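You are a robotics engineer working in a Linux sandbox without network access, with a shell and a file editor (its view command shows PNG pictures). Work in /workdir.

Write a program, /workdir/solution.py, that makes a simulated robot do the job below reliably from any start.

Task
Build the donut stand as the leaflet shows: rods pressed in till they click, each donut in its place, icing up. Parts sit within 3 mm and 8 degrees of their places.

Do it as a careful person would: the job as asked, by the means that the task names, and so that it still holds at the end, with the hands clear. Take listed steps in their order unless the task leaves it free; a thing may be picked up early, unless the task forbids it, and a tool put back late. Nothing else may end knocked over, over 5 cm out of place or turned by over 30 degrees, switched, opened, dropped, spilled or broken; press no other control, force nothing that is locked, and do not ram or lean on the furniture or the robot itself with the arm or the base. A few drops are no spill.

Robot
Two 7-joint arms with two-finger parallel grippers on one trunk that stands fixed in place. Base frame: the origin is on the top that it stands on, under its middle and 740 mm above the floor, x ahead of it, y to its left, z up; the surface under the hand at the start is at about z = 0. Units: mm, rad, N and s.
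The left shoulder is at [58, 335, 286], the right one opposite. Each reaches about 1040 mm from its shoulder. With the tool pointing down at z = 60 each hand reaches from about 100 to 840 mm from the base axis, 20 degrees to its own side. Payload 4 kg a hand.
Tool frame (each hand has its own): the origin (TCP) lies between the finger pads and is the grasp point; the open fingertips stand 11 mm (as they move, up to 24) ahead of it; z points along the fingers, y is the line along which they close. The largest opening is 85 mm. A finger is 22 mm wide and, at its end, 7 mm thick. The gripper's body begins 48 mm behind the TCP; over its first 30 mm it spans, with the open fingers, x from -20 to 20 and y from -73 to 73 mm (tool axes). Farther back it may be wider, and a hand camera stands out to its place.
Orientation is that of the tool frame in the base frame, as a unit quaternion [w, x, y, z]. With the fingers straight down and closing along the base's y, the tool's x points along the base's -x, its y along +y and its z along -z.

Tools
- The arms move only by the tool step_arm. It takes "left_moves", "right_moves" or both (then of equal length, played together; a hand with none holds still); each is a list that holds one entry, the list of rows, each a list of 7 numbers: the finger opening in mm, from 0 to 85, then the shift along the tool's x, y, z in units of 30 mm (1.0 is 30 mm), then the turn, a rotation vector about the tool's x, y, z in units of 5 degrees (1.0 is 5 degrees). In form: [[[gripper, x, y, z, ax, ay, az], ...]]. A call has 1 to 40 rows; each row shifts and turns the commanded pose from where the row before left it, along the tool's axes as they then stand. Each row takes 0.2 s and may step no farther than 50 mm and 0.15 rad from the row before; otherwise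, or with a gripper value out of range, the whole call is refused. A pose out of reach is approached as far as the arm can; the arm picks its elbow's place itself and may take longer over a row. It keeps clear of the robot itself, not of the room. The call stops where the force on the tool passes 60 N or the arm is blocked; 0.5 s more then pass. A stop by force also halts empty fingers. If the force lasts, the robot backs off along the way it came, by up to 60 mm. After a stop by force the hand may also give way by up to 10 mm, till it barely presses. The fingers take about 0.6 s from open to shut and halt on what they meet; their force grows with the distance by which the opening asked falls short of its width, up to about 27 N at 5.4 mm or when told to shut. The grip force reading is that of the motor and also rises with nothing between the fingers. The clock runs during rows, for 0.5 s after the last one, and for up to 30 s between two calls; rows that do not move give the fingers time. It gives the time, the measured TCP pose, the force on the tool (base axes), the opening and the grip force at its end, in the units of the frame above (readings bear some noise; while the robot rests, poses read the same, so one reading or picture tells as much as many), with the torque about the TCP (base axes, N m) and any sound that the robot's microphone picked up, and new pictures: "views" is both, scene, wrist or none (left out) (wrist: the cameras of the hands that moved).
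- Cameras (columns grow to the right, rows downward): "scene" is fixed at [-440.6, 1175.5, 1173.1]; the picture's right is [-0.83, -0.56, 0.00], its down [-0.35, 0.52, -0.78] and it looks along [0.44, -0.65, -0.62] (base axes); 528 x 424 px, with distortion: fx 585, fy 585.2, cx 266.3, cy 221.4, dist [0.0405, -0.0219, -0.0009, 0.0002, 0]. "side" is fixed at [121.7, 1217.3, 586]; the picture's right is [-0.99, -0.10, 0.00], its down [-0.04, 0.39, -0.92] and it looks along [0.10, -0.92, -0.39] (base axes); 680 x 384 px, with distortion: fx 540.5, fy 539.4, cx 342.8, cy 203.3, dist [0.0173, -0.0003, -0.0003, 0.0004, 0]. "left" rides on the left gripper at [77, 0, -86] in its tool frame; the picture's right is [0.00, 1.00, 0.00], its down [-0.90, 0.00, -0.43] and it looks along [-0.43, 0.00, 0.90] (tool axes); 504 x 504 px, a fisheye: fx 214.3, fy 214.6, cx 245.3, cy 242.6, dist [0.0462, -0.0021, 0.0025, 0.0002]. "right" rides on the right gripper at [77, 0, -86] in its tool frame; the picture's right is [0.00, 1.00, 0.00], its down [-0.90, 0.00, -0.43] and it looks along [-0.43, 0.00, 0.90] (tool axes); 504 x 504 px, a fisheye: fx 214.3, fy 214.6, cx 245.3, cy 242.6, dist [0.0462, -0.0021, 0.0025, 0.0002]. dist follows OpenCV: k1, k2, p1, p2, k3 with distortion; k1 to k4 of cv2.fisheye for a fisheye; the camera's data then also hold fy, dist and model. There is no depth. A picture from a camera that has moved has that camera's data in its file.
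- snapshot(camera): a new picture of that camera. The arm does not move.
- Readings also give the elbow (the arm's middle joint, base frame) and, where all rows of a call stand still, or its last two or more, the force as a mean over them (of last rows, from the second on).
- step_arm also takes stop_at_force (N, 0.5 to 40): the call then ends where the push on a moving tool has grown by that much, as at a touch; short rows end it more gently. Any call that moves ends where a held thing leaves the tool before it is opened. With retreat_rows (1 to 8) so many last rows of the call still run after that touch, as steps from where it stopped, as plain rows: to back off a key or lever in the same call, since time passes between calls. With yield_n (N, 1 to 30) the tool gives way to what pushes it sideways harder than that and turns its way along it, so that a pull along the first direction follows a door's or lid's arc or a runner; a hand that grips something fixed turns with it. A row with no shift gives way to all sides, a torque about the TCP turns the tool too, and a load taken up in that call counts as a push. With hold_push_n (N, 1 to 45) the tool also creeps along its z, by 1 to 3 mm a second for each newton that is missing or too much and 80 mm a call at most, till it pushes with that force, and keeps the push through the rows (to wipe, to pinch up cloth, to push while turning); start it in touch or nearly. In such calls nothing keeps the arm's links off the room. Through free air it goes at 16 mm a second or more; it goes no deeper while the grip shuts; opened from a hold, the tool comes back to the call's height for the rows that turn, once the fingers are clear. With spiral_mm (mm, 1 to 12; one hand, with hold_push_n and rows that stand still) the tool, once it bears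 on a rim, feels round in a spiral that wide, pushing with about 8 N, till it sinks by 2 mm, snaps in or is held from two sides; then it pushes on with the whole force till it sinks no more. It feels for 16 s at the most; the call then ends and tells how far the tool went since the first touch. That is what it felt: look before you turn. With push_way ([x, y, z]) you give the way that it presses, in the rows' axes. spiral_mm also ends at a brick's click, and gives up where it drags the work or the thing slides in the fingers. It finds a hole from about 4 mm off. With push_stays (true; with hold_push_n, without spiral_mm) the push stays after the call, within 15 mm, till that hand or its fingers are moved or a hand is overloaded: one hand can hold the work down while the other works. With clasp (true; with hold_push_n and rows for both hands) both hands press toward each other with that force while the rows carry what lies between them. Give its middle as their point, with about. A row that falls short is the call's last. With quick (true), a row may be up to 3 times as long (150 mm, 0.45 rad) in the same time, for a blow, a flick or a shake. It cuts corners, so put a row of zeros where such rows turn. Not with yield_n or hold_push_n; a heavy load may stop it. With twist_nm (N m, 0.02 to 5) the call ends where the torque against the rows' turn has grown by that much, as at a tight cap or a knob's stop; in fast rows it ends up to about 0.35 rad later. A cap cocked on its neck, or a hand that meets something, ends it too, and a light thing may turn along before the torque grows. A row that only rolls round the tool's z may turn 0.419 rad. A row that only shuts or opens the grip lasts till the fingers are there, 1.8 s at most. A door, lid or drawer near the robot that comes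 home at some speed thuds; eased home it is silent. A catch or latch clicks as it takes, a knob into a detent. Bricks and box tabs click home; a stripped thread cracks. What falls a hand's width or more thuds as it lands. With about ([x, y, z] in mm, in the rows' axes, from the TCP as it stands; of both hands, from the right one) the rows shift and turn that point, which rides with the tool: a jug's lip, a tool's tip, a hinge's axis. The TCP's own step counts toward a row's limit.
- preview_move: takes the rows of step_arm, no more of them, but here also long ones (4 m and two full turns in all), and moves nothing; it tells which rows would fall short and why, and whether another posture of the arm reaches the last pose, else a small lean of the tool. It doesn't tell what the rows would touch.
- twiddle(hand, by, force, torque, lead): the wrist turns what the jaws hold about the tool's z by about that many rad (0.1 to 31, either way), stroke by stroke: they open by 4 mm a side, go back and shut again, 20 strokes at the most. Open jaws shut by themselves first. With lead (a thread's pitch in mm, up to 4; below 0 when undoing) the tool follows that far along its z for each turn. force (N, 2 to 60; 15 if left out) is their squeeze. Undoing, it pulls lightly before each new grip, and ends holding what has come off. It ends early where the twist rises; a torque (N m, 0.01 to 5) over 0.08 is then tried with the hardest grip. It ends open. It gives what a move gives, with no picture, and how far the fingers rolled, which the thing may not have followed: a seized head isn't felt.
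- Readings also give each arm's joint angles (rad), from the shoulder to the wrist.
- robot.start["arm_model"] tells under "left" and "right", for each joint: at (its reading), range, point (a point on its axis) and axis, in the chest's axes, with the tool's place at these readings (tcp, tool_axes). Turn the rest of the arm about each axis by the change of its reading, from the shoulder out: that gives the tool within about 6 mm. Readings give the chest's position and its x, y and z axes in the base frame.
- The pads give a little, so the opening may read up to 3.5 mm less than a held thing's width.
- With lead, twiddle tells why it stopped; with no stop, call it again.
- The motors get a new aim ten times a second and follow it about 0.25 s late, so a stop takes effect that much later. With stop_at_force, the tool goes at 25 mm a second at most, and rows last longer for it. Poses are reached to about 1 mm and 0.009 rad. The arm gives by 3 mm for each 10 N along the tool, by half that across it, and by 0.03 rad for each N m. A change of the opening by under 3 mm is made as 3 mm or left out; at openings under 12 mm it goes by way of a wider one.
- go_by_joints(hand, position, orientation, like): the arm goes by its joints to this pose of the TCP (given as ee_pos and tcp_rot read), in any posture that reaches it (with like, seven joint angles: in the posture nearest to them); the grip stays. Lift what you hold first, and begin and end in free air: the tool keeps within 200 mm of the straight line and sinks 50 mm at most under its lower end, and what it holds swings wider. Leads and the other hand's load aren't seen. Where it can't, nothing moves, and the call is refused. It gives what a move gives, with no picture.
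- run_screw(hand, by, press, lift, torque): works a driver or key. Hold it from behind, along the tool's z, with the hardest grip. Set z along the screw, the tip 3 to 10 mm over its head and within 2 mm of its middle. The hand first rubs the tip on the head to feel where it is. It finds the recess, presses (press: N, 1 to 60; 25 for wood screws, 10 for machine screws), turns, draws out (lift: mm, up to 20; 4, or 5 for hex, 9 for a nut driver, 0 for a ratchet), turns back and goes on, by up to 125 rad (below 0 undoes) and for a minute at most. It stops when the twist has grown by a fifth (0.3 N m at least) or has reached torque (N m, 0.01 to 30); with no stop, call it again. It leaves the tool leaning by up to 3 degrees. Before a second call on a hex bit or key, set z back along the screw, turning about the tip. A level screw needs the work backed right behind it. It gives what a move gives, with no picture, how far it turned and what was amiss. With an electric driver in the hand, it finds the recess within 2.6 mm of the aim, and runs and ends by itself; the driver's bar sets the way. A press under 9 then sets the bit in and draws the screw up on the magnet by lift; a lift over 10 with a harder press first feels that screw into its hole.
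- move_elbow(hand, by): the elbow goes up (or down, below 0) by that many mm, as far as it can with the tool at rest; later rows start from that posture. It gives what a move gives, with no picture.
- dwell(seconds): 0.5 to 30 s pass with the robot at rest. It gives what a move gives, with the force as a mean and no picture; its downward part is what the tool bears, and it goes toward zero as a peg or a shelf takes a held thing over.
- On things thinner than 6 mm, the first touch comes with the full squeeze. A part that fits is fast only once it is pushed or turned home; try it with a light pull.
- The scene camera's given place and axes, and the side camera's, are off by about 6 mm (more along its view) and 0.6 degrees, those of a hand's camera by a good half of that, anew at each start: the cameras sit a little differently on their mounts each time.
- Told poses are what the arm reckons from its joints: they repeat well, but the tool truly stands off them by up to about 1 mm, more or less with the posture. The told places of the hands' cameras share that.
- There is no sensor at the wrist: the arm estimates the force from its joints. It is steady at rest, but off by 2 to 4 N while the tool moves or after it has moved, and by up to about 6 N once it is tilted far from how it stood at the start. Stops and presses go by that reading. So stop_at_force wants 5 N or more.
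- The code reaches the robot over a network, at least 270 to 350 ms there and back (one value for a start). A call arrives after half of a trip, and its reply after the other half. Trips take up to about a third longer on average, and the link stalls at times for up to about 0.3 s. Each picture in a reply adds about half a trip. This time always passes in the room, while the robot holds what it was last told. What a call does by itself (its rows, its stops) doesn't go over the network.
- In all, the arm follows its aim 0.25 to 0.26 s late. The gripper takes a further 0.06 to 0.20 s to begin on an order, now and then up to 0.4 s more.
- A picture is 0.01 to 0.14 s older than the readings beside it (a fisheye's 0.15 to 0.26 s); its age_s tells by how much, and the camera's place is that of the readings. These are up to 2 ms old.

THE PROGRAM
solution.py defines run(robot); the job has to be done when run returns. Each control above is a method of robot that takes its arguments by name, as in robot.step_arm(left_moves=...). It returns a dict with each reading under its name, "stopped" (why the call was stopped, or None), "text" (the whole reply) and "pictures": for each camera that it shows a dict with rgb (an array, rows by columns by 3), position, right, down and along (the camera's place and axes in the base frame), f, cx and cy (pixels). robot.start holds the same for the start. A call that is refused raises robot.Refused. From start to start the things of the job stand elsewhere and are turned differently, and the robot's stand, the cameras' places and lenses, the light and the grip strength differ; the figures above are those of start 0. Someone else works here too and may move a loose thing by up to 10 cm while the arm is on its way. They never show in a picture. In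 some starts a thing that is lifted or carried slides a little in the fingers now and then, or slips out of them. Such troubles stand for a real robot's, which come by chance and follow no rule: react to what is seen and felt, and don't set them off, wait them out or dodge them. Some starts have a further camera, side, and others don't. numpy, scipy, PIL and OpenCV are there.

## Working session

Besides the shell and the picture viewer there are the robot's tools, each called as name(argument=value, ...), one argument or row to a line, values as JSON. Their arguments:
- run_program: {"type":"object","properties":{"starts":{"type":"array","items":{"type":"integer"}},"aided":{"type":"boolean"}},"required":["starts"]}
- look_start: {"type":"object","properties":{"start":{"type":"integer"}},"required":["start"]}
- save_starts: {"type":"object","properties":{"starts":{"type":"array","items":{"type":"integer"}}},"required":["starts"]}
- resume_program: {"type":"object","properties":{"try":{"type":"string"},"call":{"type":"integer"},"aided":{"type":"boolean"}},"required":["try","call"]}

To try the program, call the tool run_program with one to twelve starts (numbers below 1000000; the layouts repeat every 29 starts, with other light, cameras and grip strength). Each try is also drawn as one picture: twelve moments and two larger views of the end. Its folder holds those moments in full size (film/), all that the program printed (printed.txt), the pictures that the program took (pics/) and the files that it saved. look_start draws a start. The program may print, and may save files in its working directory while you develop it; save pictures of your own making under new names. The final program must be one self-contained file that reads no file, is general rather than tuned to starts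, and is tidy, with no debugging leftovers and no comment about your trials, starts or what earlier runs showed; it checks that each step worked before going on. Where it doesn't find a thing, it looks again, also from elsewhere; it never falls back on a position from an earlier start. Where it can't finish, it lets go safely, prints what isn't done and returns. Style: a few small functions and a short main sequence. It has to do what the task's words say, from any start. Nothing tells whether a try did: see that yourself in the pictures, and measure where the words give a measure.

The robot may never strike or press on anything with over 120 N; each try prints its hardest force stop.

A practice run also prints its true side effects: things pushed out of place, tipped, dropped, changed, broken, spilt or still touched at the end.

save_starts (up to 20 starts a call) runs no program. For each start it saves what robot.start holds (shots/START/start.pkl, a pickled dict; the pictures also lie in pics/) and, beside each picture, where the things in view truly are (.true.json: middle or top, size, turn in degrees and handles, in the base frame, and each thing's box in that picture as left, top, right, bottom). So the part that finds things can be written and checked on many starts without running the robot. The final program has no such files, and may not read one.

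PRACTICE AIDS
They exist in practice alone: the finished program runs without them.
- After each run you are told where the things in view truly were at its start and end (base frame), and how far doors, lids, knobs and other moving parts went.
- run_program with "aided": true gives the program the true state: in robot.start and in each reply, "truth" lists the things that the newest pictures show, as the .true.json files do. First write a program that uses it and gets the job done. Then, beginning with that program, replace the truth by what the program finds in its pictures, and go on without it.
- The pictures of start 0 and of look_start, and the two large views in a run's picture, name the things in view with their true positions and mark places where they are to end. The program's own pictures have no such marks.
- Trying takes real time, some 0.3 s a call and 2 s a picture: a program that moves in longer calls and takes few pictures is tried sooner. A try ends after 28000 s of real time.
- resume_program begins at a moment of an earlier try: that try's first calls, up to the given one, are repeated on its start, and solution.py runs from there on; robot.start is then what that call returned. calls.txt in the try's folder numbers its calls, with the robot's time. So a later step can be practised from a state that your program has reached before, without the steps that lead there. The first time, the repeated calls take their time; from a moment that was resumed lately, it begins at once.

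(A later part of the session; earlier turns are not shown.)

```bash
cd /workdir && cat src/p1*.py src/p2*.py
```

```text
"""Builds the donut stand: rods, discs, donuts, finials and sign, in the leaflet's order."""
import collections
import contextlib
import functools
import itertools
from dataclasses import dataclass

import cv2
import numpy as np
from scipy.optimize import least_squares
from scipy.spatial.transform import Rotation as Rot

# ---------------------------------------------------------------- the kit (mm, degrees)

UP = np.array([0.0, 0.0, 1.0])
BASE_TOP, RACK_TOP, TRAY_TOP = 24.0, 20.0, 5.0
BUSHES = {'left': (-95, 16), 'middle': (0, 16), 'right': (95, 16)}
SLOT = (0, -51.1)
PEGS = [(x, y, RACK_TOP) for step, y in ((75, 0), (70, -70)) for x in (-step, 0, step)]
SEAT = 8.0
CAP_DEPTH, FIGURE_LEAN = 13.0, 9.5
HALF_THICKNESS = {'rod': 4.0, 'finial': 11.5, 'sign': 3.0}

# name: kind, width, height, place in the rack
KIT = {
    'short rod': ('rod', 8, 100, (-70, 64, 4)),
    'medium rod': ('rod', 8, 126, (0, 64, 4)),
    'long rod': ('rod', 8, 152, (70, 64, 4)),
    'horseshoe': ('finial', 23, 65, (-70, -70, RACK_TOP)),
    'trophy': ('finial', 23, 65, (0, -70, RACK_TOP)),
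    'rose': ('finial', 23, 65, (70, -70, RACK_TOP)),
    'sign': ('sign', 72, 37, (0, -120, 4)),
    'disc': ('disc', 56, 11, None),
    'chocolate': ('donut', 54, 26, None),
    'strawberry': ('donut', 54, 26, None),
    'vanilla': ('donut', 54, 26, None),
    'dough': ('donut', 54, 26, None),  # any donut that lies icing down
}
STEPS = [
    ('medium rod', 'left'), ('long rod', 'middle'), ('short rod', 'right'),
    ('disc', 'left'), ('disc', 'middle'), ('disc', 'right'),
    ('strawberry', 'left'), ('chocolate', 'middle'), ('vanilla', 'right'),
    ('vanilla', 'left'), ('strawberry', 'middle'), ('chocolate', 'right'),
    ('chocolate', 'left'), ('vanilla', 'middle'), ('strawberry', 'middle'),
    ('rose', 'right'), ('horseshoe', 'left'), ('trophy', 'middle'),
    ('sign', 'slot'),
]


class Trouble(Exception):
    """A step did not go as it should."""


class Slipped(Trouble):
    """The load has left the fingers."""


class Silent(Trouble):
    """A rod has not clicked; only one of its two like ends does."""


class Part:
    """A part of the kit; foot is the middle of its underside, axis the way from there to its top."""

    def __init__(self, name, foot, yaw=0.0, axis=UP, racked=False):
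        self.name, self.foot, self.yaw, self.axis, self.racked = name, foot, yaw, axis, racked
        self.kind, self.width, self.height, self.home = KIT[name]
        self.is_ring, self.lying = self.kind in ('disc', 'donut'), axis[2] < 0.75

    def along(self, share):
        return self.foot + share * self.height * self.axis

    def axes(self, heading):
        """Its own axes, turned about its z by the heading."""
        tilt = np.arccos(self.axis[2]) * spin(bearing_of(self.axis)).apply([0, 1, 0])
        return Rot.from_rotvec(tilt) * spin(self.yaw + heading)

    def figure(self):
        """A standing finial, reckoned along its flat figure, which leans back."""
        axis = Rot.from_euler('xz', [-FIGURE_LEAN, self.yaw], degrees=True).apply(UP)
        return Part(self.name, self.foot + spin(self.yaw).apply([0, -6.7, 0]), self.yaw, axis)

    def blocks(self):
        """Upright rounded boxes round it: x, y, yaw, half length, half width, radius, top."""
        if self.axis[2] < 1:
            middle, top = self.along(0.5), max(self.foot[2], self.along(1)[2]) + 4
            return [(*middle[:2], bearing_of(self.axis), apart(self.foot, middle), 0, self.width / 2, top)]
        x, y, z = self.foot
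        if self.kind == 'sign':
            return [(x, y, self.yaw, 36, 3, 0, z + self.height)]
        if self.kind == 'finial':
            return [(x, y, 0, 0, 0, 11.5, z + 22), (x, y, self.yaw, 21, 7, 0, z + self.height)]
        if self.kind == 'donut':
            return [(x, y, 0, 0, 0, 27, z + 19), (x, y, 0, 0, 0, 21, z + self.height)]
        return [(x, y, 0, 0, 0, self.width / 2, z + self.height)]

    def shells(self):
        """Point sets whose convex hulls hold it."""
        for x, y, yaw, length, width, radius, top in self.blocks():
            rim = circle(radius + 2, 12) + np.sign(circle(1, 12)) * [length, width, 0]
            yield at((x, y, yaw), [*(rim + self.foot[2] * UP), *(rim + top * UP)])


def spin(yaw):
    return Rot.from_euler('z', yaw, degrees=True)


def at(frame, points):
    """Points given in a frame (x, y, yaw) on the table, in the robot's base frame."""
    return spin(frame[2]).apply(np.array(points, float)) + [frame[0], frame[1], 0]


def within(frame, points):
    """The reverse of at."""
    return spin(-frame[2]).apply(points - np.array([frame[0], frame[1], 0]))


def circle(radius, count=24):
    return radius * spin((np.arange(count)[:, None] + 0.5) * 360 / count).apply([1, 0, 0])


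def bearing_of(way):
    return np.degrees(np.arctan2(way[1], way[0]))


def unit(v):
    return v / np.linalg.norm(v, axis=-1, keepdims=True)


def apart(a, b):
    return float(np.hypot(a[0] - b[0], a[1] - b[1]))


# ---------------------------------------------------------------- arms

SIGN, OTHER = {'left': 1, 'right': -1}, {'left': 'right', 'right': 'left'}
UPPER_ARM, FOREARM, WRIST_TO_TCP = 421.0, 314.0, 309.5
TOUCH, CREEP = 6.0, 1.2  # the force that counts as a touch, and the stride in which one is felt for


def attitude(yaw, pitch=0.0):
    """Fingers down, the camera facing along yaw; a pitch below 0 brings the camera on top."""
    return Rot.from_euler('ZY', [yaw, -pitch], degrees=True) * Rot.from_quat([0, 1, 0, 0])


def heading_of(turn):
    return bearing_of(turn.apply([0, 1, 0])) - 90


def posture(side, point, turn, swivel=0.0):
    """Joint angles for a tool pose, the elbow swivelled from on top, and their room to their ends."""
    def zyz(m):
        return np.arctan2(m[1, 2], m[0, 2]), np.arccos(np.clip(m[2, 2], -1, 1)), np.arctan2(m[2, 1], -m[2, 0])

    s = SIGN[side]
    wrist = point - WRIST_TO_TCP * turn.apply(UP) - [60, 330 * s, 286]
    span, bearing = np.linalg.norm(wrist), np.arctan2(wrist[1], wrist[0])
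    elbow = np.arccos(np.clip((span ** 2 - UPPER_ARM ** 2 - FOREARM ** 2) / (2 * UPPER_ARM * FOREARM), -1, 1))
    lift = np.arccos(wrist[2] / span) - np.arcsin(min(1, FOREARM * np.sin(elbow) / span))
    upper = Rot.from_rotvec(swivel * wrist / span) * Rot.from_euler('ZY', [bearing, lift])
    a, b, c = zyz(upper.as_matrix()) if swivel else (bearing, lift, 0.0)
    if abs(c) > np.pi / 2:
        a, b, c = a - np.pi * np.sign(a), -b, c - np.pi * np.sign(c)
    roll, flex, twist = zyz(((upper * Rot.from_euler('y', elbow)).inv() * turn * spin(180)).as_matrix())
    room = min((span - 247) / 80, (728 - span) / 60, 2.0 - flex, flex - 0.3, 2.5 - abs(roll),
               2.85 - abs(twist), 2.0 - abs(bearing), (np.hypot(*wrist[:2]) - 150) / 100)
    return [-s * a, b, s * c, elbow, s * roll, flex, s * twist], room


def fingertip(opening):
    """How far the fingertips stand ahead of the TCP."""
    return np.interp(opening, [0, 25, 55, 72, 85], [24, 23.5, 20, 15.5, 11])


def box(x0, x1, y0, y1, z0, z1):
    """Points on a box's surface."""
    ticks = [np.linspace(a, b, int((b - a) / 7) + 2) for a, b in ((x0, x1), (y0, y1), (z0, z1))]
    grid = np.stack(np.meshgrid(*ticks), -1).reshape(-1, 3)
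    return grid[((grid == grid.min(0)) | (grid == grid.max(0))).any(1)]


def gripper(opening):
    """The gripper's pieces, as points in the tool frame."""
    half, tip = opening / 2, fingertip(opening)
    knee, root = np.array([0, half + 30, tip - 40]), np.array([0, 66, -68])
    outer = np.vstack([box(-14, 14, -14, 0, -3, 0) + p for p in np.linspace(knee, root, 8)])
    inner = np.vstack([box(-19, 19, 0, 10, -3, 0) + p for p in np.linspace([0, half + 3, tip - 38], [0, 12, -70], 8)])
    finger = [box(-11, 11, half, half + 9, tip - 37, tip), outer, inner]
    return finger + [p * [1, -1, 1] for p in finger] + [box(-20, 20, -36, 36, -78, -48),
                                                        box(-32, 32, -42, 42, -100, -78)]


@functools.cache
def hull(opening):
    """Points all over the hand, its camera and the wrist, in the tool frame."""
    wrist = [circle(38 if z > -150 else 48, 30) + z * UP for z in range(-100, -330, -10)]
    return np.vstack([*gripper(opening), *wrist, box(-56, -30, -22, 22, -120, -80), box(66, 97, -14, 14, -112, -80),
                      box(38, 70, -10, 10, -122, -102), box(35, 85, -45, 45, -165, -135)])


def clearance(points, blocks):
    """The least distance of the points from the blocks."""
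    blocks = np.array(blocks, float)
    blocks = blocks[np.hypot(*(blocks[:, :2] - points[0, :2]).T) - blocks[:, 3:6].sum(1) < 330]
    x, y, yaw, length, width, radius, top = blocks.T[..., None]
    dx, dy, c, s = points[:, 0] - x, points[:, 1] - y, np.cos(np.radians(yaw)), np.sin(np.radians(yaw))
    beside = np.hypot(np.maximum(abs(dx * c + dy * s) - length, 0), np.maximum(abs(dy * c - dx * s) - width, 0))
    return np.maximum(beside - radius, points[:, 2] - top).min(initial=100)


def best_posture(side, points, turn):
    """The posture at the first point that keeps most room at all of them, and that room."""
    best = None, -np.inf
    for swivel in (0.0, 0.45, -0.45):
        found = [posture(side, point, turn, swivel) for point in points]
        room = min(0.45, *(r for _, r in found)) - 0.1 * abs(swivel)
        if room > best[1]:
            best = found[0][0], room
        if room > 0.35:
            break
    return best


def aloft(side, point, turn, height):
    """The point raised to travel height, and drawn toward the shoulder if it is far out."""
    high = np.array([point[0], point[1], max(height, point[2])])
    wrist = high - WRIST_TO_TCP * turn.apply(UP) - [60, 330 * SIGN[side], 286]
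    excess = np.hypot(*wrist[:2]) - np.sqrt(650 ** 2 - wrist[2] ** 2)
    return high - max(0, excess) * unit(wrist * [1, 1, 0])


class Arm:
    """One arm: its last readings, the pose that it was last told, and its camera's mounting error."""

    def __init__(self, robot, side):
        self.robot, self.side, self.clicks, self.load = robot, side, 0, None
        self.read(robot.start)
        self.aim, self.facing, self.opening = self.point, self.turn, 85.0
        self.mounting = np.zeros(6)

    def read(self, reply):
        w, x, y, z = reply[f'{self.side}_tcp_rot']
        self.point, self.turn = np.array(reply[f'{self.side}_ee_pos'], float), Rot.from_quat([x, y, z, w])
        self.width, self.squeeze = reply[f'{self.side}_gripper_width'], reply[f'{self.side}_finger_force']
        self.force = np.array(reply[f'{self.side}_wrist_force'], float)
        self.clicks += any(line.startswith('heard') and 'snap' in line for line in reply['text'].splitlines())

    def rest(self):
        """Waits a moment; gives the grip force."""
        self.read(self.robot.dwell(seconds=0.8))
        return self.squeeze

    def holds(self):
        """Whether the fingers bear on something; a doubtful reading is taken again at rest."""
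        return (self.squeeze > 0.4 or any(self.rest() > 0.4 for _ in range(3))) and self.width > 3

    def settle(self, reply, point, turn):
        """Notes where a call toward a pose has left the hand, and that its load is still there; gives any stop."""
        self.read(reply)
        way, stop = point - self.aim, reply['stopped'] or 'out of reach' * ('out of reach' in reply['text'])
        if "row's line" in stop:
            point = self.aim + way * np.clip((self.point - self.aim) @ way / (way @ way), 0, 1)
        elif stop:
            point, turn = self.point, self.turn
        self.aim, self.facing = point, turn
        if self.load and not self.load.is_there():
            self.load = None
            raise Slipped('it slipped out of the fingers')
        return stop

    def moves(self, rows):
        return {f'{self.side}_moves': [[[float(v) for v in (self.opening, *row)] for row in rows]]}

    def step(self, rows, point, turn, **feel):
        try:
            return self.settle(self.robot.step_arm(**self.moves(rows), **feel), point, turn)
        except self.robot.Refused as refusal:
            raise Trouble(f'a move was refused ({refusal})') from refusal

    def move(self, point, stride=40, **feel):
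        """Goes straight to the point; tells whether it got there, rather than to a touch that was asked for."""
        for _ in range(4):
            way = self.facing.inv().apply(point - self.aim)
            count = int(np.clip(np.ceil(np.linalg.norm(way) / stride), 1, 40))
            stop = self.step([[*way / count / 30, 0, 0, 0]] * count, point, self.facing, **feel)
            if 'left the tool' not in stop:
                break
        if stop and "row's line" not in stop:
            raise Trouble(f'the {self.side} hand did not get to {point.round()} ({stop})')
        return not stop

    def face(self, turn):
        """Turns the tool a little, on the spot."""
        way = (self.facing.inv() * turn).as_rotvec(degrees=True)
        count = int(np.linalg.norm(way) / 8) + 1
        self.step([[0, 0, 0, *way / count / 5]] * count, self.aim, turn)

    def sink(self, by):
        """Goes straight down, creeping at the end; tells whether it got there, rather than to a touch."""
        end = self.aim - by * UP
        return ((by < 20 or self.move(end + 8 * UP, 10, stop_at_force=TOUCH))
                and self.move(end, CREEP, stop_at_force=TOUCH))

    def grip(self, *openings):
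        """Moves the fingers through the openings in turn."""
        self.opening, self.load = openings[-1], None
        rows = [[float(opening)] + [0.0] * 6 for opening in (*openings, self.opening, self.opening)]
        self.settle(self.robot.step_arm(**{f'{self.side}_moves': [rows]}), self.aim, self.facing)

    def swing(self, point, turn, onward=(), choosy=True):
        """Goes through free air by the joints, into a posture that also suits the onward points."""
        x, y, z, w = turn.as_quat().tolist()
        wish = {'like': [float(q) for q in best_posture(self.side, [point, *onward], turn)[0]]} if choosy else {}
        try:
            reply = self.robot.go_by_joints(hand=self.side, position=point.tolist(), orientation=[w, x, y, z], **wish)
        except self.robot.Refused:
            return False
        return not self.settle(reply, point, turn)

    def rows_through(self, poses):
        """The rows that lead through the poses, or none if the arm would fall short of one."""
        rows = [[*r.inv().apply(q - p) / 30, *(r.inv() * t).as_rotvec(True) / 5]
                for (p, r), (q, t) in itertools.pairwise([(self.aim, self.facing), *poses])]
        fine = len(rows) <= 40 and 'every row is in reach' in self.robot.preview_move(**self.moves(rows))['text']
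        return rows if fine else []

    def reaches(self, points):
        way = [point for start, end in itertools.pairwise([self.aim, *points])
               for point in np.linspace(start, end, int(np.linalg.norm(end - start) / 30) + 2)[1:]]
        return not way or bool(self.rows_through([(point, self.facing) for point in way]))

    def path(self, point, turn, yaw):
        """Poses a row apart on the straight way to a pose, the hand turning about the vertical by yaw."""
        lean = ((spin(yaw) * self.facing).inv() * turn).as_rotvec(degrees=True)
        count = int(max(np.linalg.norm(point - self.aim) / 45, (abs(yaw) + np.linalg.norm(lean)) / 8.4)) + 1
        return [(self.aim + s * (point - self.aim), spin(s * yaw) * self.facing * Rot.from_rotvec(s * lean, True))
                for s in np.linspace(0, 1, count + 1)[1:]]

    def glide(self, point, turn, onward=()):
        """Goes straight through free air, turning the way round that winds the wrist least if the arm can."""
        short = (heading_of(turn) - heading_of(self.facing) + 180) % 360 - 180
        paths = [self.path(point, turn, yaw) for yaw in (short, short - np.copysign(360, short))]
        for poses in sorted(paths, key=lambda poses: max(abs(posture(self.side, *pose)[0][6]) for pose in poses)):
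            if rows := self.rows_through(poses + [(p, turn) for p in onward]):
                return not self.step(rows[:len(poses)], point, turn)
        return False

    def jump(self, point, turn, onward=()):
        """Gets to a pose from which the onward points are in reach, if need be by a detour; tells whether it did."""
        front = np.array([420.0, 280.0 * SIGN[self.side], 380.0]), attitude(180)
        ways = self.swing, self.glide, self.swing, self.glide, functools.partial(self.swing, choosy=False)
        for attempt, go in enumerate(ways):
            if attempt > 1 and not self.swing(*front):
                self.glide(*front)
            if go(point, turn, onward) and self.reaches(onward):
                return True
        return False

    def rise(self):
        """Goes up to where the hand is above everything."""
        if self.aim[2] < 220:
            self.move(np.array([*self.aim[:2], 220]))
        self.move(aloft(self.side, self.aim, self.facing, 290))

    def park(self):
        spot = np.array([150.0, 820.0 * SIGN[self.side], 350.0])
        if np.linalg.norm(self.point - spot) > 20:
            self.jump(spot, attitude(-110 * SIGN[self.side]))

    def look(self):
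        return Picture(self.robot.snapshot(camera=self.side)['pictures'][self.side], self)
```

```bash
cd /workdir && cat src/p6*.py src/p7*.py
```

```text
# ---------------------------------------------------------------- choosing how to take and set a part

ROBOT_BLOCKS = [(0, 0, 0, 0, 0, 58, 80), (-20, 0, 0, 95, 34, 0, 110), (-100, 0, 0, 100, 0, 25, 2000),
                (60, 330, 0, 0, 0, 56, 400), (60, -330, 0, 0, 0, 56, 400)]
ALL_ROUND = tuple(range(0, 360, 20))
FINIAL_PITCHES = (0, -12, 12, -24, 24, -34)


@dataclass
class Grasp:
    """A way to hold a part. The offset leads from its foot to the TCP, with x along the camera's heading."""
    pitch: float
    offset: np.ndarray
    width: float
    slack: float
    headings: tuple = ALL_ROUND
    cost: float = 0.0
    twist: float = 0.0

    @property
    def turn(self):
        return attitude(0, self.pitch) * spin(self.twist)

    @property
    def opening(self):
        return min(85, self.width + self.slack)

    def headings_at(self, part):
        return self.headings if not part.lying else (0, 180) if part.kind == 'rod' else (0,)

    def pose(self, part, heading):
        """The TCP and the tool's turn at the part; for a lying rod, heading 180 makes the other end its foot."""
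        if part.lying and heading:
            part, heading = Part(part.name, part.along(1), part.yaw + 180, -part.axis), 0
        return part.foot + part.axes(heading).apply(self.offset), part.axes(heading) * self.turn


@dataclass
class Approach:
    """A vertical way down to a part or its place: from top by clear to low."""
    cost: float
    heading: float
    turn: Rot
    top: np.ndarray
    clear: np.ndarray
    low: np.ndarray

    def reached_by(self, arm):
        """Brings the hand to clear, if it can go on from there."""
        return arm.jump(self.top, self.turn, [self.clear, self.low]) and arm.move(self.clear)

    def leave(self, arm):
        """Takes the hand straight up, and on to the top."""
        arm.move(np.array([*arm.aim[:2], self.clear[2]]))
        arm.move(self.top)


def tip_offset(pitch, width, above, along=0.0):
    """The offset that brings the pads' lowest corners so far above the part's foot."""
    lean = np.radians(abs(pitch))
    return np.array([along - pitch / 7, 0, above + fingertip(width) * np.cos(lean) + 11 * np.sin(lean)])


def lying_grasp(part, pitch, spot, cost):
    """A hold at a spot along the part, the pads' corners just off the ground; at pitch 90 the hand points down."""
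    corner = attitude(0, pitch).apply([-11 * np.sign(90 - pitch), 0, fingertip(part.width)])
    headings = (90, 270) if part.kind == 'sign' else ALL_ROUND
    return Grasp(pitch, [HALF_THICKNESS[part.kind] - 1.5, 0, spot] - corner, part.width, 14, headings, cost)


def lying_grasps(part):
    """With the flatter ones, a finial or the sign can also be stood up."""
    if part.kind == 'rod':
        return [lying_grasp(part, p, spot, (90 - p) / 30 + abs(spot - part.height / 2) / 40)
                for p in (90, 75, 60, 45) for spot in range(50, part.height - 20, 13)]
    if part.kind == 'finial':
        spots = (45, 18), (55, 18), (35, 18), (70, 18), (90, 11), (110, 4), (125, 4), (90, 20), (90, 2)
        return [lying_grasp(part, p, spot, k / 6) for k, (p, spot) in enumerate(spots)]
    spots = (40, 33), (35, 33), *itertools.product((50, 70, 90, 110, 130), (8, 18, 29))
    return [lying_grasp(part, p, spot, abs(spot - 18) / 30) for p, spot in spots] + [
        Grasp(90, np.array([1.5 - fingertip(part.height), aside, part.height / 2]), part.height, 14, (), twist=twist)
        for aside in (0, -20, 20) for twist in (90, 270)]


def end_grasp(rod, depth):
    """A hold in line with a rod, with so much of it between the fingers."""
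    return Grasp(0, (rod.height - depth + fingertip(rod.width)) * UP, rod.width, 30)


def grasps(part):
    if part.lying:
        return lying_grasps(part)
    if part.kind == 'rod':
        return [Grasp(p, part.height * UP - attitude(0, p).apply([-0.6 * p, 0, -43]), 8, 30, cost=abs(p) / 20)
                for p in (0, -10, 10, -20, 20)]
    if part.kind == 'finial' and part.axis[2] < 1:
        return [Grasp(p, tip_offset(p, 3, 48), 3, 34, (0, 180), abs(p) / 50) for p in FINIAL_PITCHES]
    if part.kind == 'finial':
        return [Grasp(p, tip_offset(p, 23, 4), 23, 14, (askew, 180 + askew), abs(p) / 50 + abs(askew) / 60)
                for p in FINIAL_PITCHES for askew in (0, -12, 12, -22, 22)]
    if part.kind == 'sign':
        faces = [Grasp(p, tip_offset(p, 6, 25, -np.sign(p) * end), 6, 10, (0, 180))
                 for p, end in ((14, 29), (20, 29), (20, 22), (26, 22), (32, 15), (35, 18)) for p in (p, -p)]
        return faces + [Grasp(p, tip_offset(p, 72, 26), 72, 13, (90, 270)) for p in (12, 20, 30, 36, -30, -38)]
    costs = {-48: 0, -42: 0.2} if part.name == 'dough' else {-36: 0, -28: 0.1, 0: 0.2, -15: 0.3}
    return [Grasp(p, tip_offset(p, part.width, 2 if part.kind == 'disc' else 3), part.width, 13, cost=cost)
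            for p, cost in costs.items()]


def gap_at(point, turn, opening, blocks, free_to=0.0):
    """How far the hand stays from the blocks and from the leaflet that leans at the back, behind free_to."""
    points = point + turn.apply(hull(opening))
    if points[hull(opening)[:, 2] < -40, 2].min() < TRAY_TOP + 3:
        return 0
    leaflet = 0.85 * (max(435, free_to) + 0.6 * points[:, 2] - points[:, 0])
    return min(clearance(points, blocks), leaflet[points[:, 2] < 275].min(initial=100))


def approach(side, part, grasp, heading, blocks):
    """The approach to the part from a heading, or None where the arm or the hand has no room."""
    low, turn = grasp.pose(part, heading)
    tops = [(apart(block, low), block[6]) for block in blocks if block[6] < 300] + [(0, part.along(1)[2])]
    clear = low + UP * max(60, max(top for distance, top in tops if distance < 130) + 15 - part.foot[2])
    top = aloft(side, clear, turn, max(160, *(top for _, top in tops)) + 60 + grasp.offset[2])
    room = best_posture(side, [top, clear, low], turn)[1]
    other_arm = (85, -480 * SIGN[side], 0, 10, 150, 75, 2000)
    free_to = max(part.foot[0], part.along(1)[0]) + min(part.width / 2, 27)
    feeling = low + 3 * part.lying * UP
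    gap = gap_at(feeling, turn, grasp.opening, [*blocks, other_arm], free_to) if room > -0.04 else 0
    cost = 6 / (max(gap, 0) + 1) + 0.15 / (max(room, 0) + 0.1) + 8 * part.lying * abs(turn.apply([0, 1, 0])[2])
    return Approach(cost, heading, turn, top, clear, low) if gap > 1.5 else None


def let_go_early(goal, grasp, rod):
    """How far above its place a ring must be let go, so that the rod does not reach the hand."""
    points = grasp.offset + grasp.turn.apply(hull(grasp.width))
    roof = points[np.hypot(points[:, 0], points[:, 1]) < 8, 2].min(initial=500)
    return max(0.0, rod.foot[2] + rod.height + 6 - roof - goal.foot[2])


def setting(bench, side, part, goal, grasp):
    """The approaches to a part's goal; with one that was taken lying, the hand may come low over the slabs."""
    blocks = bench.blocks(part if part.home else None) + (bench.slabs() if part.lying else [])
    early = let_go_early(goal, grasp, pile[0]) if goal.is_ring and (pile := bench.pile(goal.foot)) else 0
    raised = Part(goal.name, goal.foot + early * UP, goal.yaw, goal.axis)
    ways = [way for heading in grasp.headings_at(goal) if (way := approach(side, raised, grasp, heading, blocks))]
    for way in ways:
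        way.cost += early / 25
    return ways


def turning_cost(part, taken, set_down):
    """Finials must keep their front; the sign reads the same from both sides."""
    return 0 if taken == set_down or part.lying else {'finial': np.inf, 'sign': 3}.get(part.kind, 0)


# ---------------------------------------------------------------- the bench


class Bench:
    """What is known of the bench: the base, the rack, the loose parts and those that are built in."""

    def __init__(self, robot):
        self.arms = {side: Arm(robot, side) for side in SIGN}
        self.base = self.rack = self.busy = None
        self.loose, self.built, self.fences, self.tray, self.first_pictures, self.mishaps = [], [], [], [], [], []
        self.setbacks = collections.Counter()

    @property
    def load(self):
        return self.arms[self.busy].load

    def use(self, side):
        """Gives the arm, with the other out of its way."""
        if self.busy != side:
            self.arms[OTHER[side]].park()
        self.busy = side
        return self.arms[side]

    def parts_but(self, name):
        """The parts that might be taken for this one; a rod may lie on top of others."""
        return [part for part in self.loose + self.built
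                if part.name != name and (KIT[name][0] != 'rod' or part.kind == 'rod')]

    def update(self, part):
        """Notes where a loose part, of which there is only one, is now."""
        self.loose = [other for other in self.loose if other.name != part.name] + [part]

    def slabs(self):
        x, y, _ = at(self.rack, [0, -25, 0])
        return [(*self.base, 144, 67, 0, BASE_TOP), (x, y, self.rack[2], 104, 114, 0, RACK_TOP)]

    def blocks(self, without=None):
        """What the hand has to keep clear of as it goes for a part, leaving out that part and what it rests on."""
        parts = [part for part in self.loose + self.built if part is not without]
        ground = min(self.floor(without.along(share)) for share in (0.1, 0.5)) if without else np.inf
        slabs = [slab for slab in self.slabs() if slab[6] > ground]
        pegs = [(x, y, 0, 0, 0, 3, z + 10) for x, y, z in at(self.rack, PEGS)] if without and without.lying else []
        return ROBOT_BLOCKS + self.fences + slabs + pegs + [block for part in parts for block in part.blocks()]

    def is_wedged(self, part):
        """Whether it is a ring that leans on something or bears another, or at which the hand has failed twice."""
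        failures = sum(apart(spot, part.foot) < 20 and spot[2] < part.foot[2] + 110 for spot in self.mishaps)
        return part.is_ring and (failures > 1 or clearance(part.foot[None], self.blocks(part)) < 21)

    def look(self, arm, without=None):
        """A picture in which what the parts hide is marked."""
        return arm.look().behind(part for part in self.loose + self.built if part is not without)

    def floor(self, place):
        """The height of what a part would lie on."""
        for frame, edge in ((self.rack, RACK_EDGE), (self.base, BASE_EDGE)):
            local, corners = within(frame, place), edge[:, 0]
            if (local > corners.min(0))[:2].all() and (local < corners.max(0))[:2].all():
                return corners[0, 2]
        return TRAY_TOP if not self.tray or min(apart(place, spot) for spot in self.tray) < 62 else 0.0

    def in_rack(self, name):
        return Part(name, at(self.rack, KIT[name][3]), self.rack[2], racked=True)

    def pile(self, place):
        """What is built in at a place, from the rod on."""
        return [part for part in self.built if apart(part.foot, place) < 10]

    def goal(self, name, place):
        """The part as it is to sit."""
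        kind = KIT[name][0]
        foot = at(self.base, [*BUSHES.get(place, SLOT), SEAT if kind in ('rod', 'sign') else BASE_TOP])
        pile = self.pile(foot)
        if kind == 'finial':
            foot[2] = pile[0].foot[2] + pile[0].height - CAP_DEPTH
        elif kind in ('disc', 'donut'):
            foot[2] += sum(part.height for part in pile[1:])
        return Part(name, foot, self.base[2])

    def measure(self, which, picture, least=0.0):
        """Measures the base or the rack anew, with what stands on it; tells whether it was found.

        A shift of less than the least is put down to the picture."""
        old, in_rack = getattr(self, which), [part for part in self.loose if part.racked]
        riders, *ways = (self.built, fit_base, spot_base) if which == 'base' else (in_rack, fit_rack, spot_rack)
        frame, share = locate(picture, old, *ways)
        note(which, frame - old, share)
        if share > 0.45 and apart(frame, old) >= least:
            for part in riders:
                part.foot, part.yaw = at(frame, within(old, part.foot)), part.yaw + frame[2] - old[2]
            setattr(self, which, frame)
        return share > 0.45


def calibration_views(bench, side):
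    """Poses above the base from well spread headings, as pairs of a high and a low point."""
    middle, chosen = at(bench.base, [0, 0, BASE_TOP]), []
    for pitch, count in ((0, 3), (-30, 2)):
        views = []
        for yaw in range(0, 360, 15):
            turn = attitude(yaw, pitch)
            low = aloft(side, middle - turn.apply([50, 0, 110]), turn, 0)
            high = aloft(side, low, turn, 250)
            if (turn.inv().apply(middle - low)[0] > 20 and best_posture(side, [high, low], turn)[1] > 0.1
                    and min(gap_at(p, turn, 85, bench.blocks()) for p in (low, (low + high) / 2)) > 20):
                views.append((yaw, turn, high, low))
        chosen += max(itertools.combinations(views, min(count, len(views))), key=lambda group: min(
            (abs((a[0] - b[0] + 180) % 360 - 180) for a, b in itertools.combinations(group, 2)), default=0))
    return chosen


def calibrate_arm(bench, side):
    arm, pictures, poses = bench.use(side), [], []
    for _, turn, high, low in calibration_views(bench, side):
        if not (arm.swing(high, turn, [low]) and arm.reaches([low])):
            continue
        for point in ([high, low] if not pictures else [low]):
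            arm.move(point)
            picture = arm.look()
            frame = spot_base(picture, bench.base, 120)[1]
            pose, share = fit(picture, [(BRASS_EDGE, BLUE, 1)], [*frame, 0], [4, 4, 2, 4])
            if share > 0.6:
                pictures.append(picture)
                poses.append(pose)
        arm.move(high)
    if len(pictures) > 1:
        arm.mounting[:], bench.base = calibrate(pictures, poses)
    note('calibrated', side, len(pictures), arm.mounting, bench.base)


def look_over(bench, first=0):
    """Pictures of the whole bench from high above: each time round there are more, from other places."""
    pictures = []
    for x, shift in np.roll([(330, 0), (260, 150), (400, -150)], -first, 0):
        for side, y in (('right', -620), ('right', -200), ('left', 220)):
            arm = bench.use(side)
            if arm.jump(np.array([x, y + shift, 330.0]), attitude(180)):
                pictures.append(arm.look().behind(bench.built))
        yield pictures


def clearest(spot, pictures):
    return max((spot(p, [270, p.pose()[0][1]], 260) for p in pictures), key=lambda found: found[0])


def find_rings(bench, pictures, name):
    """Where discs or donuts of a kind show, whether clearly, and a rank that favours a view from right above."""
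    floor, rise = (RACK_TOP, 11) if name == 'disc' else (TRAY_TOP, 21)
    for picture in pictures:
        camera = picture.pose()[0]
        for score, place in spot_rings(picture, name, np.array([270, camera[1], floor + rise]), 300):
            ground = bench.floor(place)
            place = camera + (place - camera) * (ground + rise - camera[2]) / (place[2] - camera[2])
            yield Part(name, place - rise * UP), score > 0.47, score - apart(place, camera) / 1500


def take_stock(bench, pictures):
    """Finds the loose parts anew; tells whether all show clearly. Rings that show poorly only make up the number."""
    done, all_clear = [part.name for part in bench.built], True
    bench.loose = [bench.in_rack(name) for name, (*_, home) in KIT.items() if home and name not in done]
    names = 'disc' if done.count('disc') < 3 else 'dough', 'chocolate', 'strawberry', 'vanilla'
    found = [sighting for name in names for sighting in find_rings(bench, pictures, name)]
    for ring, is_clear, _ in sorted(found, key=lambda sighting: sighting[1:], reverse=True):
        known = bench.loose + bench.built
        if ((is_clear or len(known) < len(STEPS)) and sum(part.name == ring.name for part in known) < 3
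                and all(apart(ring.foot, part.foot) > 30 for part in known if part.is_ring)):
            bench.loose.append(ring)
            all_clear &= is_clear
    note('stock', bench.rack, len(bench.loose) + len(bench.built), all_clear)
    return all_clear and len(bench.loose) + len(bench.built) == len(STEPS)


def survey(bench):
    """Finds everything from high above and calibrates both cameras on the base."""
    for arm in bench.arms.values():
        arm.rise()
    for pictures in look_over(bench):
        (base_score, bench.base), (rack_score, bench.rack) = (clearest(s, pictures) for s in (spot_base, spot_rack))
        note('survey', base_score, rack_score)
        if take_stock(bench, pictures) and base_score > 0.5 and rack_score > 0.75:
            break
    if base_score < 0.4 or rack_score < 0.6:
        raise Trouble('the base or the rack is not to be seen')
    left = max(part.foot[1] for part in bench.loose)
    right = at(bench.rack, RACK_EDGE[:, 0])[:, 1].min()
    bench.fences = [(300, left + 295, 0, 500, 200, 0, 100), (300, right - 230, 0, 500, 200, 0, 70)]
    for side in SIGN:
        calibrate_arm(bench, side)
    bench.rack = clearest(spot_rack, pictures)[1]
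    take_stock(bench, pictures)
    bench.tray = [part.foot for part in bench.loose if part.kind == 'donut']
    bench.first_pictures = [picture.behind(part for part in bench.loose if part.racked) for picture in pictures]
```

```bash
cd /workdir && cat src/p3*.py src/p4*.py src/dbg.py exp_force.py; diff -r src_v12 src | head -150
```

```text
# ---------------------------------------------------------------- pictures


class Picture:
    """A hand camera's picture, with what the hand and other things hide in it."""

    def __init__(self, shot, arm):
        self.shot, self.mounting = shot, arm.mounting
        rgb = cv2.GaussianBlur(shot['rgb'].astype(np.float32), (0, 0), 0.6)
        grey = (rgb.min(2) > 0.72 * rgb.max(2)) & (rgb.min(2) > 80) & (rgb.max(2) < 245)
        tint = np.median(rgb[grey] / rgb[grey].mean(1, keepdims=True), 0)
        self.rgb = np.maximum(rgb / tint.astype(np.float32), rgb * (rgb > 245))
        self.open = np.zeros(rgb.shape[:2], np.uint8)
        cv2.circle(self.open, (round(shot['cx']), round(shot['cy'])), 240, 1, -1)
        for piece in gripper(arm.width):
            self.hide(arm.point + arm.turn.apply(piece))
        self.bench_grey = np.median(self.plan(arm.point * [1, 1, 0], 200, 8)[1][..., 0])

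    def pose(self, mounting=None):
        """The camera's place and axes, corrected by its mounting error (mm, degrees)."""
        error = self.mounting if mounting is None else mounting
        axes = np.array([self.shot['right'], self.shot['down'], self.shot['along']], float)
        return self.shot['position'] + error[:3] @ axes, Rot.from_rotvec(-error[3:], degrees=True).as_matrix() @ axes

    def project(self, points, mounting=None):
        place, axes = self.pose(mounting)
        local = (points - place) @ axes.T
        off = np.hypot(local[..., 0], local[..., 1]) + 1e-9
        angle = np.arctan2(off, local[..., 2])
        bent = angle * np.polyval([*self.shot['dist'][::-1], 1], np.minimum(angle, 1.6) ** 2) / off
        return local[..., :2] * bent[..., None] * [self.shot['f'], self.shot['fy']] + [self.shot['cx'], self.shot['cy']]

    def hide(self, points):
        cv2.fillConvexPoly(self.open, cv2.convexHull(self.project(points).round().astype(np.int32)), 0)

    def behind(self, parts):
        """Marks what the parts hide."""
        for part in parts:
            for shell in part.shells():
                self.hide(shell)
        return self

    def read(self, pixels):
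        """Colours at the pixels, and whether each is in plain view."""
        grid = pixels.reshape(-1, pixels.shape[-2], 2).astype(np.float32)
        values = cv2.remap(self.rgb, grid, None, cv2.INTER_LINEAR)
        seen = cv2.remap(self.open, grid, None, cv2.INTER_NEAREST) > 0
        return values.reshape(*pixels.shape[:-1], -1), seen.reshape(pixels.shape[:-1])

    def plan(self, middle, reach, cell):
        """The level plane round the middle as seen from above: its points, colours and what is seen."""
        ticks = np.arange(-reach, reach + cell / 2, cell)
        points = middle + np.stack([*np.meshgrid(ticks, ticks), np.zeros((len(ticks),) * 2)], -1)
        return points, *self.read(self.project(points))


# ---------------------------------------------------------------- finding things by colour

# log red/green, log blue/green, least and most brightness
COLOURS = {
    'strawberry': (0.5, 0.13, 90, 300), 'vanilla': (0.06, -0.12, 110, 300), 'chocolate': (0.41, -0.21, 40, 190),
    'dough': (0.36, -0.53, 90, 300), 'disc': (0.23, -0.38, 105, 300), 'rack': (0.2, -0.14, 35, 135),
    'rose': (0.88, 0.08, 40, 300), 'horseshoe': (-0.48, -0.34, 35, 300), 'trophy': (-0.25, 0.49, 40, 300),
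}


def field(x0, x1, y0, y1, pitch=6):
    xs, ys = (np.linspace(a, b, int((b - a) / pitch) + 1) for a, b in ((x0, x1), (y0, y1)))
    return np.array([(x, y, 0) for x in xs for y in ys])


def border(x0, x1, y0, y1, pitch=6):
    points = field(x0, x1, y0, y1, pitch)
    return points[np.isin(points[:, 0], (x0, x1)) | np.isin(points[:, 1], (y0, y1))]


def likeness(rgb, name, light=1.0):
    """How much each pixel looks like the named thing in such light, 0 to 1; glare may have paled its colour."""
    *hue, least, most = COLOURS[name]
    logs, bright, hue = np.log(rgb + 3), rgb.max(-1), np.array(hue)
    colour = logs[..., ::2] - logs[..., 1:2]
    depth = np.clip(colour @ hue / (hue @ hue), np.interp(bright, [225, 265], [1, 0.65]), 1.3)
    off = np.linalg.norm(colour - depth[..., None] * hue, axis=-1) / (0.055 + 0.13 * np.linalg.norm(hue))
    return np.clip(1.6 - off, 0, 1) * np.clip(np.minimum(bright / light - least, most - bright) / 20, 0, 1)


def search(picture, layers, marks, middle, reach, yaws=(0,), cell=3.0):
    """Scores a pattern of marks (points, layer, weight) at all places; gives places, scores and yaws."""
    half = int(max(np.linalg.norm(points, axis=1).max() for points, _, _ in marks) / cell) + 2
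    places, rgb, seen = picture.plan(middle, (round(reach / cell) + half) * cell, cell)
    maps = np.dstack(layers(rgb, seen)).astype(np.float32)
    scores = []
    for yaw in yaws:
        kernel = np.zeros((2 * half + 1, 2 * half + 1, maps.shape[2]), np.float32)
        for points, layer, weight in marks:
            x, y, _ = (spin(yaw).apply(points) / cell + half).round().astype(int).T
            np.add.at(kernel, (y, x, layer), weight / len(points))
        scores.append(cv2.matchTemplate(maps, kernel, cv2.TM_CCORR))
    places = places[half:-half, half:-half]
    on_bench = (places[..., 0] > 40) & (places[..., 0] < 500)
    return places, np.max(scores, 0) * on_bench, np.array(yaws)[np.argmax(scores, 0)]


def best_frame(places, scores, yaws):
    best = np.unravel_index(scores.argmax(), scores.shape)
    return scores[best], np.array([*places[best][:2], yaws[best]], float)


def spot_base(picture, middle, reach, yaws=range(0, 360, 3)):
    """A white slab with three dark bushes and a dark slot; gives a score and its frame."""
    bushes = np.vstack([circle(3, 6) + [*bush, 0] for bush in BUSHES.values()])
    marks = [(field(-135, 135, -35, 55, 15), 0, 0.5), (border(-138, 138, -62, 61), 0, 1.0),
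             (border(-153, 153, -76, 76), 0, -0.6), (field(-34, 34, -54, -48, 3), 0, -0.5), (bushes, 0, -0.4)]
    return best_frame(*search(picture, lambda rgb, seen: [np.where(seen, np.minimum(rgb[..., 2] / 210, 1), 0.6)],
                              marks, np.array([*middle[:2], BASE_TOP]), reach, yaws))


def spot_rack(picture, middle, reach, yaws=range(0, 360, 4)):
    """A dark wooden board, at first with three oak discs across it; gives a score and its frame."""
    discs = np.vstack([circle(16, 10) + [x, 0, 0] for x in (-75, 0, 75)])
    marks = [(field(-95, 95, -130, 78, 15), 0, 0.5), (border(-98, 98, -134, 81), 0, 0.5),
             (border(-112, 112, -148, 95), 0, -0.5), (discs, 1, 0.5)]
    return best_frame(*search(picture, lambda rgb, seen: [likeness(rgb, 'rack') * seen, likeness(rgb, 'disc') * seen],
                              marks, np.array([*middle[:2], RACK_TOP + 3]), reach, yaws))


def spot_rings(picture, name, middle, reach):
    """The discs, or donuts of one icing, whose tops lie at the middle's height; gives scores and places."""
    def scored(light):
        return search(picture, lambda rgb, seen: [np.where(seen, likeness(cv2.medianBlur(rgb, 5), name, light), 0.2)],
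                      marks, middle, reach, cell=1.5)

    body = np.vstack([circle(radius, 36) for radius in (11, 15, 19, 22, 24)])
    marks = [(body, 0, 1.0), (np.vstack([circle(30, 36), circle(34, 36)]), 0, -1.0), (circle(1.5, 4), 0, -0.25)]
    (places, *_), maps, _ = zip(*(scored(light) for light in (1, 0.6, 0.35)))
    scores = cv2.GaussianBlur(np.max(maps, 0), (0, 0), 1)
    peaks = (scores == cv2.dilate(scores, np.ones((35, 35)))) & (scores > 0.3)
    return sorted(zip(scores[peaks], places[peaks]), key=lambda found: -found[0])


def brass(rgb):
    return np.clip(2 * np.log((rgb[..., 0] + rgb[..., 1] + 10) / (2 * rgb[..., 2] + 10)) - 0.8, 0, 1)


def spot_rod_end(picture, end, is_top):
    """An end of an upright rod, which may glare; gives a score and its place."""
    def layers(rgb, seen):
        return [np.where(seen, np.maximum(brass(rgb), np.clip((rgb[..., 1] - 215) / 30, 0, 0.8)), 0.2)]

    tip, out = circle(1, 16)[circle(1, 16)[:, 0] > 0], (end - picture.pose()[0]) * (1 if is_top else -1)
    sides = np.vstack([field(-16, 0, y, y, 1) for y in (-5.5, 5.5)])
    marks = [(field(-16, 0, -2.5, 2.5, 1), 0, 0.65), (sides, 0, -0.65), (2.5 * tip, 0, 0.35), (5.5 * tip, 0, -0.35)]
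    score, frame = best_frame(*search(picture, layers, marks, end, 22, bearing_of(out) + np.arange(-30, 31, 10), 0.7))
    return score, np.array([*frame[:2], end[2]]) + unit(out * [1, 1, 0]) * is_top




import pickle as _pk, traceback as _tb
_LOG=open('log.txt','w'); _DATA=[]; _S={'n':0,'t':0,'bench':None}
_SKIP=('chest','ee_pos','tcp_rot','wrist_force','ft_torque','gripper_width','finger_force','time_s','elbow','joint angles','joints allow','mean force')
def _f(a):
    if isinstance(a,(np.ndarray,list,tuple)): return '['+' '.join(_f(x) for x in a)+']'
    return f'{a:.2f}' if isinstance(a,(float,np.floating)) else str(a)
def _r(v): return ' '.join(f'{x:.1f}' for x in v)
def note(*a): _LOG.write(f"#{_S['n']} t{_S['t']:.0f} "+' '.join(_f(x) for x in a)+'\n'); _LOG.flush()
class _Spy:
    def __init__(s,r): s.r=r; s.start=r.start; s.Refused=r.Refused
    def __getattr__(s,k):
        def call(**kw):
            try: rep=getattr(s.r,k)(**kw)
            except s.Refused as e: _S['n']+=1; note('REFUSED',k,e); raise
            _S['n']+=1; _S['t']=rep.get('time_s',_S['t']); _S['truth']=rep.get('truth')
            if k!='snapshot':
                x=' | '.join(l.split('; the comm')[0] for l in rep['text'].split('\n') if l.strip() and not any(q in l for q in _SKIP))
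                side=kw.get('hand') or ('left' if 'left_moves' in kw else 'right' if 'right_moves' in kw else _S['bench'].busy)
                if k!='preview_move': note(' .',k[:4],side[0],_r(rep[side+'_ee_pos']),'F',_r(rep[side+'_wrist_force']),'w',rep[side+'_gripper_width'],rep[side+'_finger_force'],_r(rep[side+'_joint angles'])+' e%.0f'%rep[side+'_elbow'][2],x[:400])
                else: note(' . preview',x[:200])
            return rep
        return call
_look=Arm.look
def _spy_look(arm):
    p=_look(arm); b=_S['bench']
    _DATA.append(dict(n=_S['n'],side=arm.side,pic=p.shot,point=arm.point,turn=arm.turn.as_quat(),width=arm.width,mounting=arm.mounting.copy(),truth=_S['truth'],base=b.base,rack=b.rack,
        loose=[(q.name,q.foot.copy(),q.yaw) for q in b.loose],built=[(q.name,q.foot.copy(),q.yaw) for q in b.built],step=_S.get('step')))
    note('picture',len(_DATA)-1)
    return p
Arm.look=_spy_look
_init=Bench.__init__
def _spy_init(b,r): _init(b,r); _S['bench']=b
Bench.__init__=_spy_init
_STATES={}
def _state(b):
    P=lambda ps:[(q.name,q.foot.tolist(),float(q.yaw)) for q in ps]
    return dict(arms={k:(a.aim.tolist(),a.facing.as_quat().tolist(),float(a.opening),a.mounting.tolist()) for k,a in b.arms.items()},
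        base=b.base.tolist(),rack=b.rack.tolist(),busy=b.busy,loose=P(b.loose),built=P(b.built),fences=[tuple(map(float,f)) for f in b.fences],tray=[t.tolist() for t in b.tray])
_do=do_step
_FIRST=len(RESUME[1]['built']) if RESUME else 0
def do_step(b,name,place):
    k=_S['k']=_S.get('k',-1)+1
    if k<_FIRST or COUNT and k>=_FIRST+COUNT: return
    _S['step']=(name,place); _STATES[len(b.built)]=(_S['n'],_state(b)); _pk.dump(_STATES,open('states.pkl','wb'))
    note('STEP',len(b.built),name,place)
    if RESUME and len(RESUME)>2 and k==_FIRST:
        for a in b.arms.values(): a.aim,a.facing,a.opening=a.point,a.turn,float(np.clip(a.width,0,85))
        b.busy=RESUME[2]; b.setbacks[name]+=1
        try: free_hand(b); make_good(b,name,place)
        except Trouble as t: note('TROUBLE',t); free_hand(b)
    return _do(b,name,place)
if RESUME:
    _S['n']=RESUME[0]
    def survey(b):
        st=RESUME[1]
        for k,(aim,q,o,m) in st['arms'].items():
            a=b.arms[k]; a.aim,a.facing,a.opening=np.array(aim),Rot.from_quat(q),o; a.mounting[:]=m
        b.base,b.rack,b.busy,b.fences=np.array(st['base']),np.array(st['rack']),st['busy'],st['fences']
        b.tray=[np.array(t) for t in st.get('tray',[])]
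        b.loose,b.built=([Part(n,np.array(f),y) for n,f,y in st[k]] for k in ('loose','built'))
_run=run
def run(robot):
    try: _run(_Spy(robot))
    except Exception: print(_tb.format_exc()[-900:])
    finally: _pk.dump(_DATA,open('data.pkl','wb'))

_build=build_in; _DROPS=collections.Counter(); _SINCE={}
def _wanted(b,name):
    if 'finial' in FORCE and name==('rose','horseshoe','trophy')[int(abs(b.tray[0][0]+b.tray[0][1])*10)%3]: return FORCE['finial']
    if 'rod' in FORCE and name==('short rod','medium rod','long rod')[int(abs(b.tray[0][0]+b.tray[0][1])*10)%3]: return FORCE['rod']
    return FORCE.get(name,0) if name not in ('finial','rod') else 0
def build_in(b,place):
    part=b.load.part; arm=b.load.arm; goal=b.goal(part.name,place)
    if _DROPS[part.name]<_wanted(b,part.name):
        _DROPS[part.name]+=1; _SINCE[part.name]=b.setbacks[part.name]; rng=np.random.default_rng(int(abs(b.base[0]*1000))+sum(_DROPS.values()))
        s=rng.uniform(0.0,0.9); spot=np.array([*(arm.aim[:2]*(1-s)+s*goal.foot[:2]+rng.uniform(-40,40,2)*s),arm.aim[2]+5])
        arm.glide(spot,spin(rng.uniform(-70,70)*s)*arm.facing*Rot.from_euler('xy',rng.normal(0,5,2),degrees=True))
        arm.grip(min(85,arm.width+8)); note('FORCED',arm.point)
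        raise Slipped('forced drop')
    return _build(b,place)
_ms=measure_stray
def measure_stray(b,name,spot):
    r=_ms(b,name,spot)
    if KIT[name][0]=='finial': note('TRUE',str([(t['centre'],t['yaw'],t['tilt']) for t in _S['truth'] or [] if name in t['name']]))
    return r
def _play(b):
    part=b.built[-1]
    blocks=[k for k in b.blocks(part) if apart(k,part.foot)>5 or k[6]>part.foot[2]+1]
    arm,_,g,way=go_over(b,ways_to(b,part,grasps(part),blocks))
    arm.move(way.low+2*UP,10,stop_at_force=7); mid=arm.aim
    for s in (1,-1,1,-1):
        arm.move(mid+s*13*arm.facing.apply([0,1,0]),CREEP,stop_at_force=5); d=(arm.point-mid)@arm.facing.apply([0,1,0]); f=np.linalg.norm(arm.force)
        arm.move(mid); arm.look()
        note('PLAY',d,f,part.foot,str([t['centre'][:2] for t in _S['truth'] if 'chocolate' in t['name'] and apart(t['centre'],part.foot)<10]))
    way.leave(arm)
_ds=do_step
class _GiveUp(Exception): pass
def do_step(b,name,place):
    if _S.get('over'): return
    try: _ds(b,name,place)
    except (Trouble,_GiveUp) as t: print('GAVE UP',name); note('GAVE UP',name); _S['over']=1
    if FORCE.get('play') and (name,place)==('chocolate','right'):
        try: _play(b)
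        except Trouble as t: note('PLAY failed',t); b.arms[b.busy].rise()
_mg=make_good
def make_good(b,name,place):
    if b.setbacks[name]>_SINCE.get(name,0)+4: raise _GiveUp()
    return _mg(b,name,place)
diff -r src_v12/p7_job.py src/p7_job.py
9,10c9,10
<         self.base = self.rack = self.busy = self.mishap = None
<         self.loose, self.built, self.fences, self.tray, self.first_pictures = [], [], [], [], []
---
>         self.base = self.rack = self.busy = None
>         self.loose, self.built, self.fences, self.tray, self.first_pictures, self.mishaps = [], [], [], [], [], []
44a45,49
>     def is_wedged(self, part):
>         """Whether it is a ring that leans on something or bears another, or at which the hand has failed twice."""
>         failures = sum(apart(spot, part.foot) < 20 and spot[2] < part.foot[2] + 110 for spot in self.mishaps)
>         return part.is_ring and (failures > 1 or clearance(part.foot[None], self.blocks(part)) < 21)
> 
142c147
<     """The discs or donuts of a kind that are not yet built in, each as seen from nearest above."""
---
>     """Where discs or donuts of a kind show, whether clearly, and a rank that favours a view from right above."""
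144d148
<     found = []
150,155c154
<             found += [(score - apart(place, camera) / 1500, place - rise * UP)] if score > 0.47 else []
<     parts = []
<     for _, foot in sorted(found, key=lambda f: -f[0]):
<         if all(apart(foot, part.foot) > 40 for part in parts):
<             parts.append(Part(name, foot))
<     return parts[:3 - sum(part.name == name for part in bench.built)]
---
>             yield Part(name, place - rise * UP), score > 0.47, score - apart(place, camera) / 1500
159,160c158,159
<     """Finds the loose parts anew; tells whether all are there."""
<     done = [part.name for part in bench.built]
---
>     """Finds the loose parts anew; tells whether all show clearly. Rings that show poorly only make up the number."""
>     done, all_clear = [part.name for part in bench.built], True
162,165c161,170
<     for name in ('disc' if done.count('disc') < 3 else 'dough', 'chocolate', 'strawberry', 'vanilla'):
<         bench.loose += find_rings(bench, pictures, name)
<     note('stock', bench.rack, len(bench.loose) + len(bench.built))
<     return len(bench.loose) + len(bench.built) == len(STEPS)
---
>     names = 'disc' if done.count('disc') < 3 else 'dough', 'chocolate', 'strawberry', 'vanilla'
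>     found = [sighting for name in names for sighting in find_rings(bench, pictures, name)]
>     for ring, is_clear, _ in sorted(found, key=lambda sighting: sighting[1:], reverse=True):
>         known = bench.loose + bench.built
>         if ((is_clear or len(known) < len(STEPS)) and sum(part.name == ring.name for part in known) < 3
>                 and all(apart(ring.foot, part.foot) > 30 for part in known if part.is_ring)):
>             bench.loose.append(ring)
>             all_clear &= is_clear
>     note('stock', bench.rack, len(bench.loose) + len(bench.built), all_clear)
>     return all_clear and len(bench.loose) + len(bench.built) == len(STEPS)
diff -r src_v12/p8_hand.py src/p8_hand.py
11a12
>     way: Approach = None
43c44
<     parts, found = [part for part in bench.loose if part.name == goal.name], []
---
>     parts, found = [part for part in bench.loose if part.name == goal.name and not bench.is_wedged(part)], []
81c82
< def reach_round(arm, part, low, up):
---
> def reach_round(arm, part, grasp, low, up):
88c89,90
<         low = arm.point + 1.2 * UP
---
>         growth = (fingertip(grasp.opening) - fingertip(grasp.width)) * arm.facing.apply(UP)[2]
>         low = arm.point + (1 + growth) * UP
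107c109
<     low = reach_round(arm, part, low, up)
---
>     low = reach_round(arm, part, grasp, low, up)
113c115
<         arm.grip(0)
---
>         arm.grip(max(0, grasp.width - 11) if part.lying else 0)  # the tips grow toward the ground as they shut
278c280
< def set_ring(load, goal, mouth, way):
---
> def set_ring(load, goal, mouth):
285c287
<     level = (way.low - load.grasp.offset)[2] + (0.5 if goal.kind == 'disc' else 1.5)
---
>     level = (load.way.low - load.grasp.offset)[2] + (0.5 if goal.kind == 'disc' else 1.5)
diff -r src_v12/p9_main.py src/p9_main.py
32c32
<     bench.mishap = arm.point
---
>     bench.mishaps.append(arm.point)
112,113c112,113
<     now = [picture.behind(bench.parts_but(goal.name)) for picture in pictures]
<     spots = [*spot_strays(now, bench.first_pictures, goal.name, bench.mishap)[:3], bench.mishap]
---
>     now, mishap = [picture.behind(bench.parts_but(goal.name)) for picture in pictures], bench.mishaps[-1]
>     spots = [*spot_strays(now, bench.first_pictures, goal.name, mishap)[:3], mishap]
119c119
<         is_stuck = part.lying and turn == 0 and np.linalg.norm(bench.mishap - part.along(0.5)) < 80
---
>         is_stuck = part.lying and turn == 0 and np.linalg.norm(mishap - part.along(0.5)) < 80
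```

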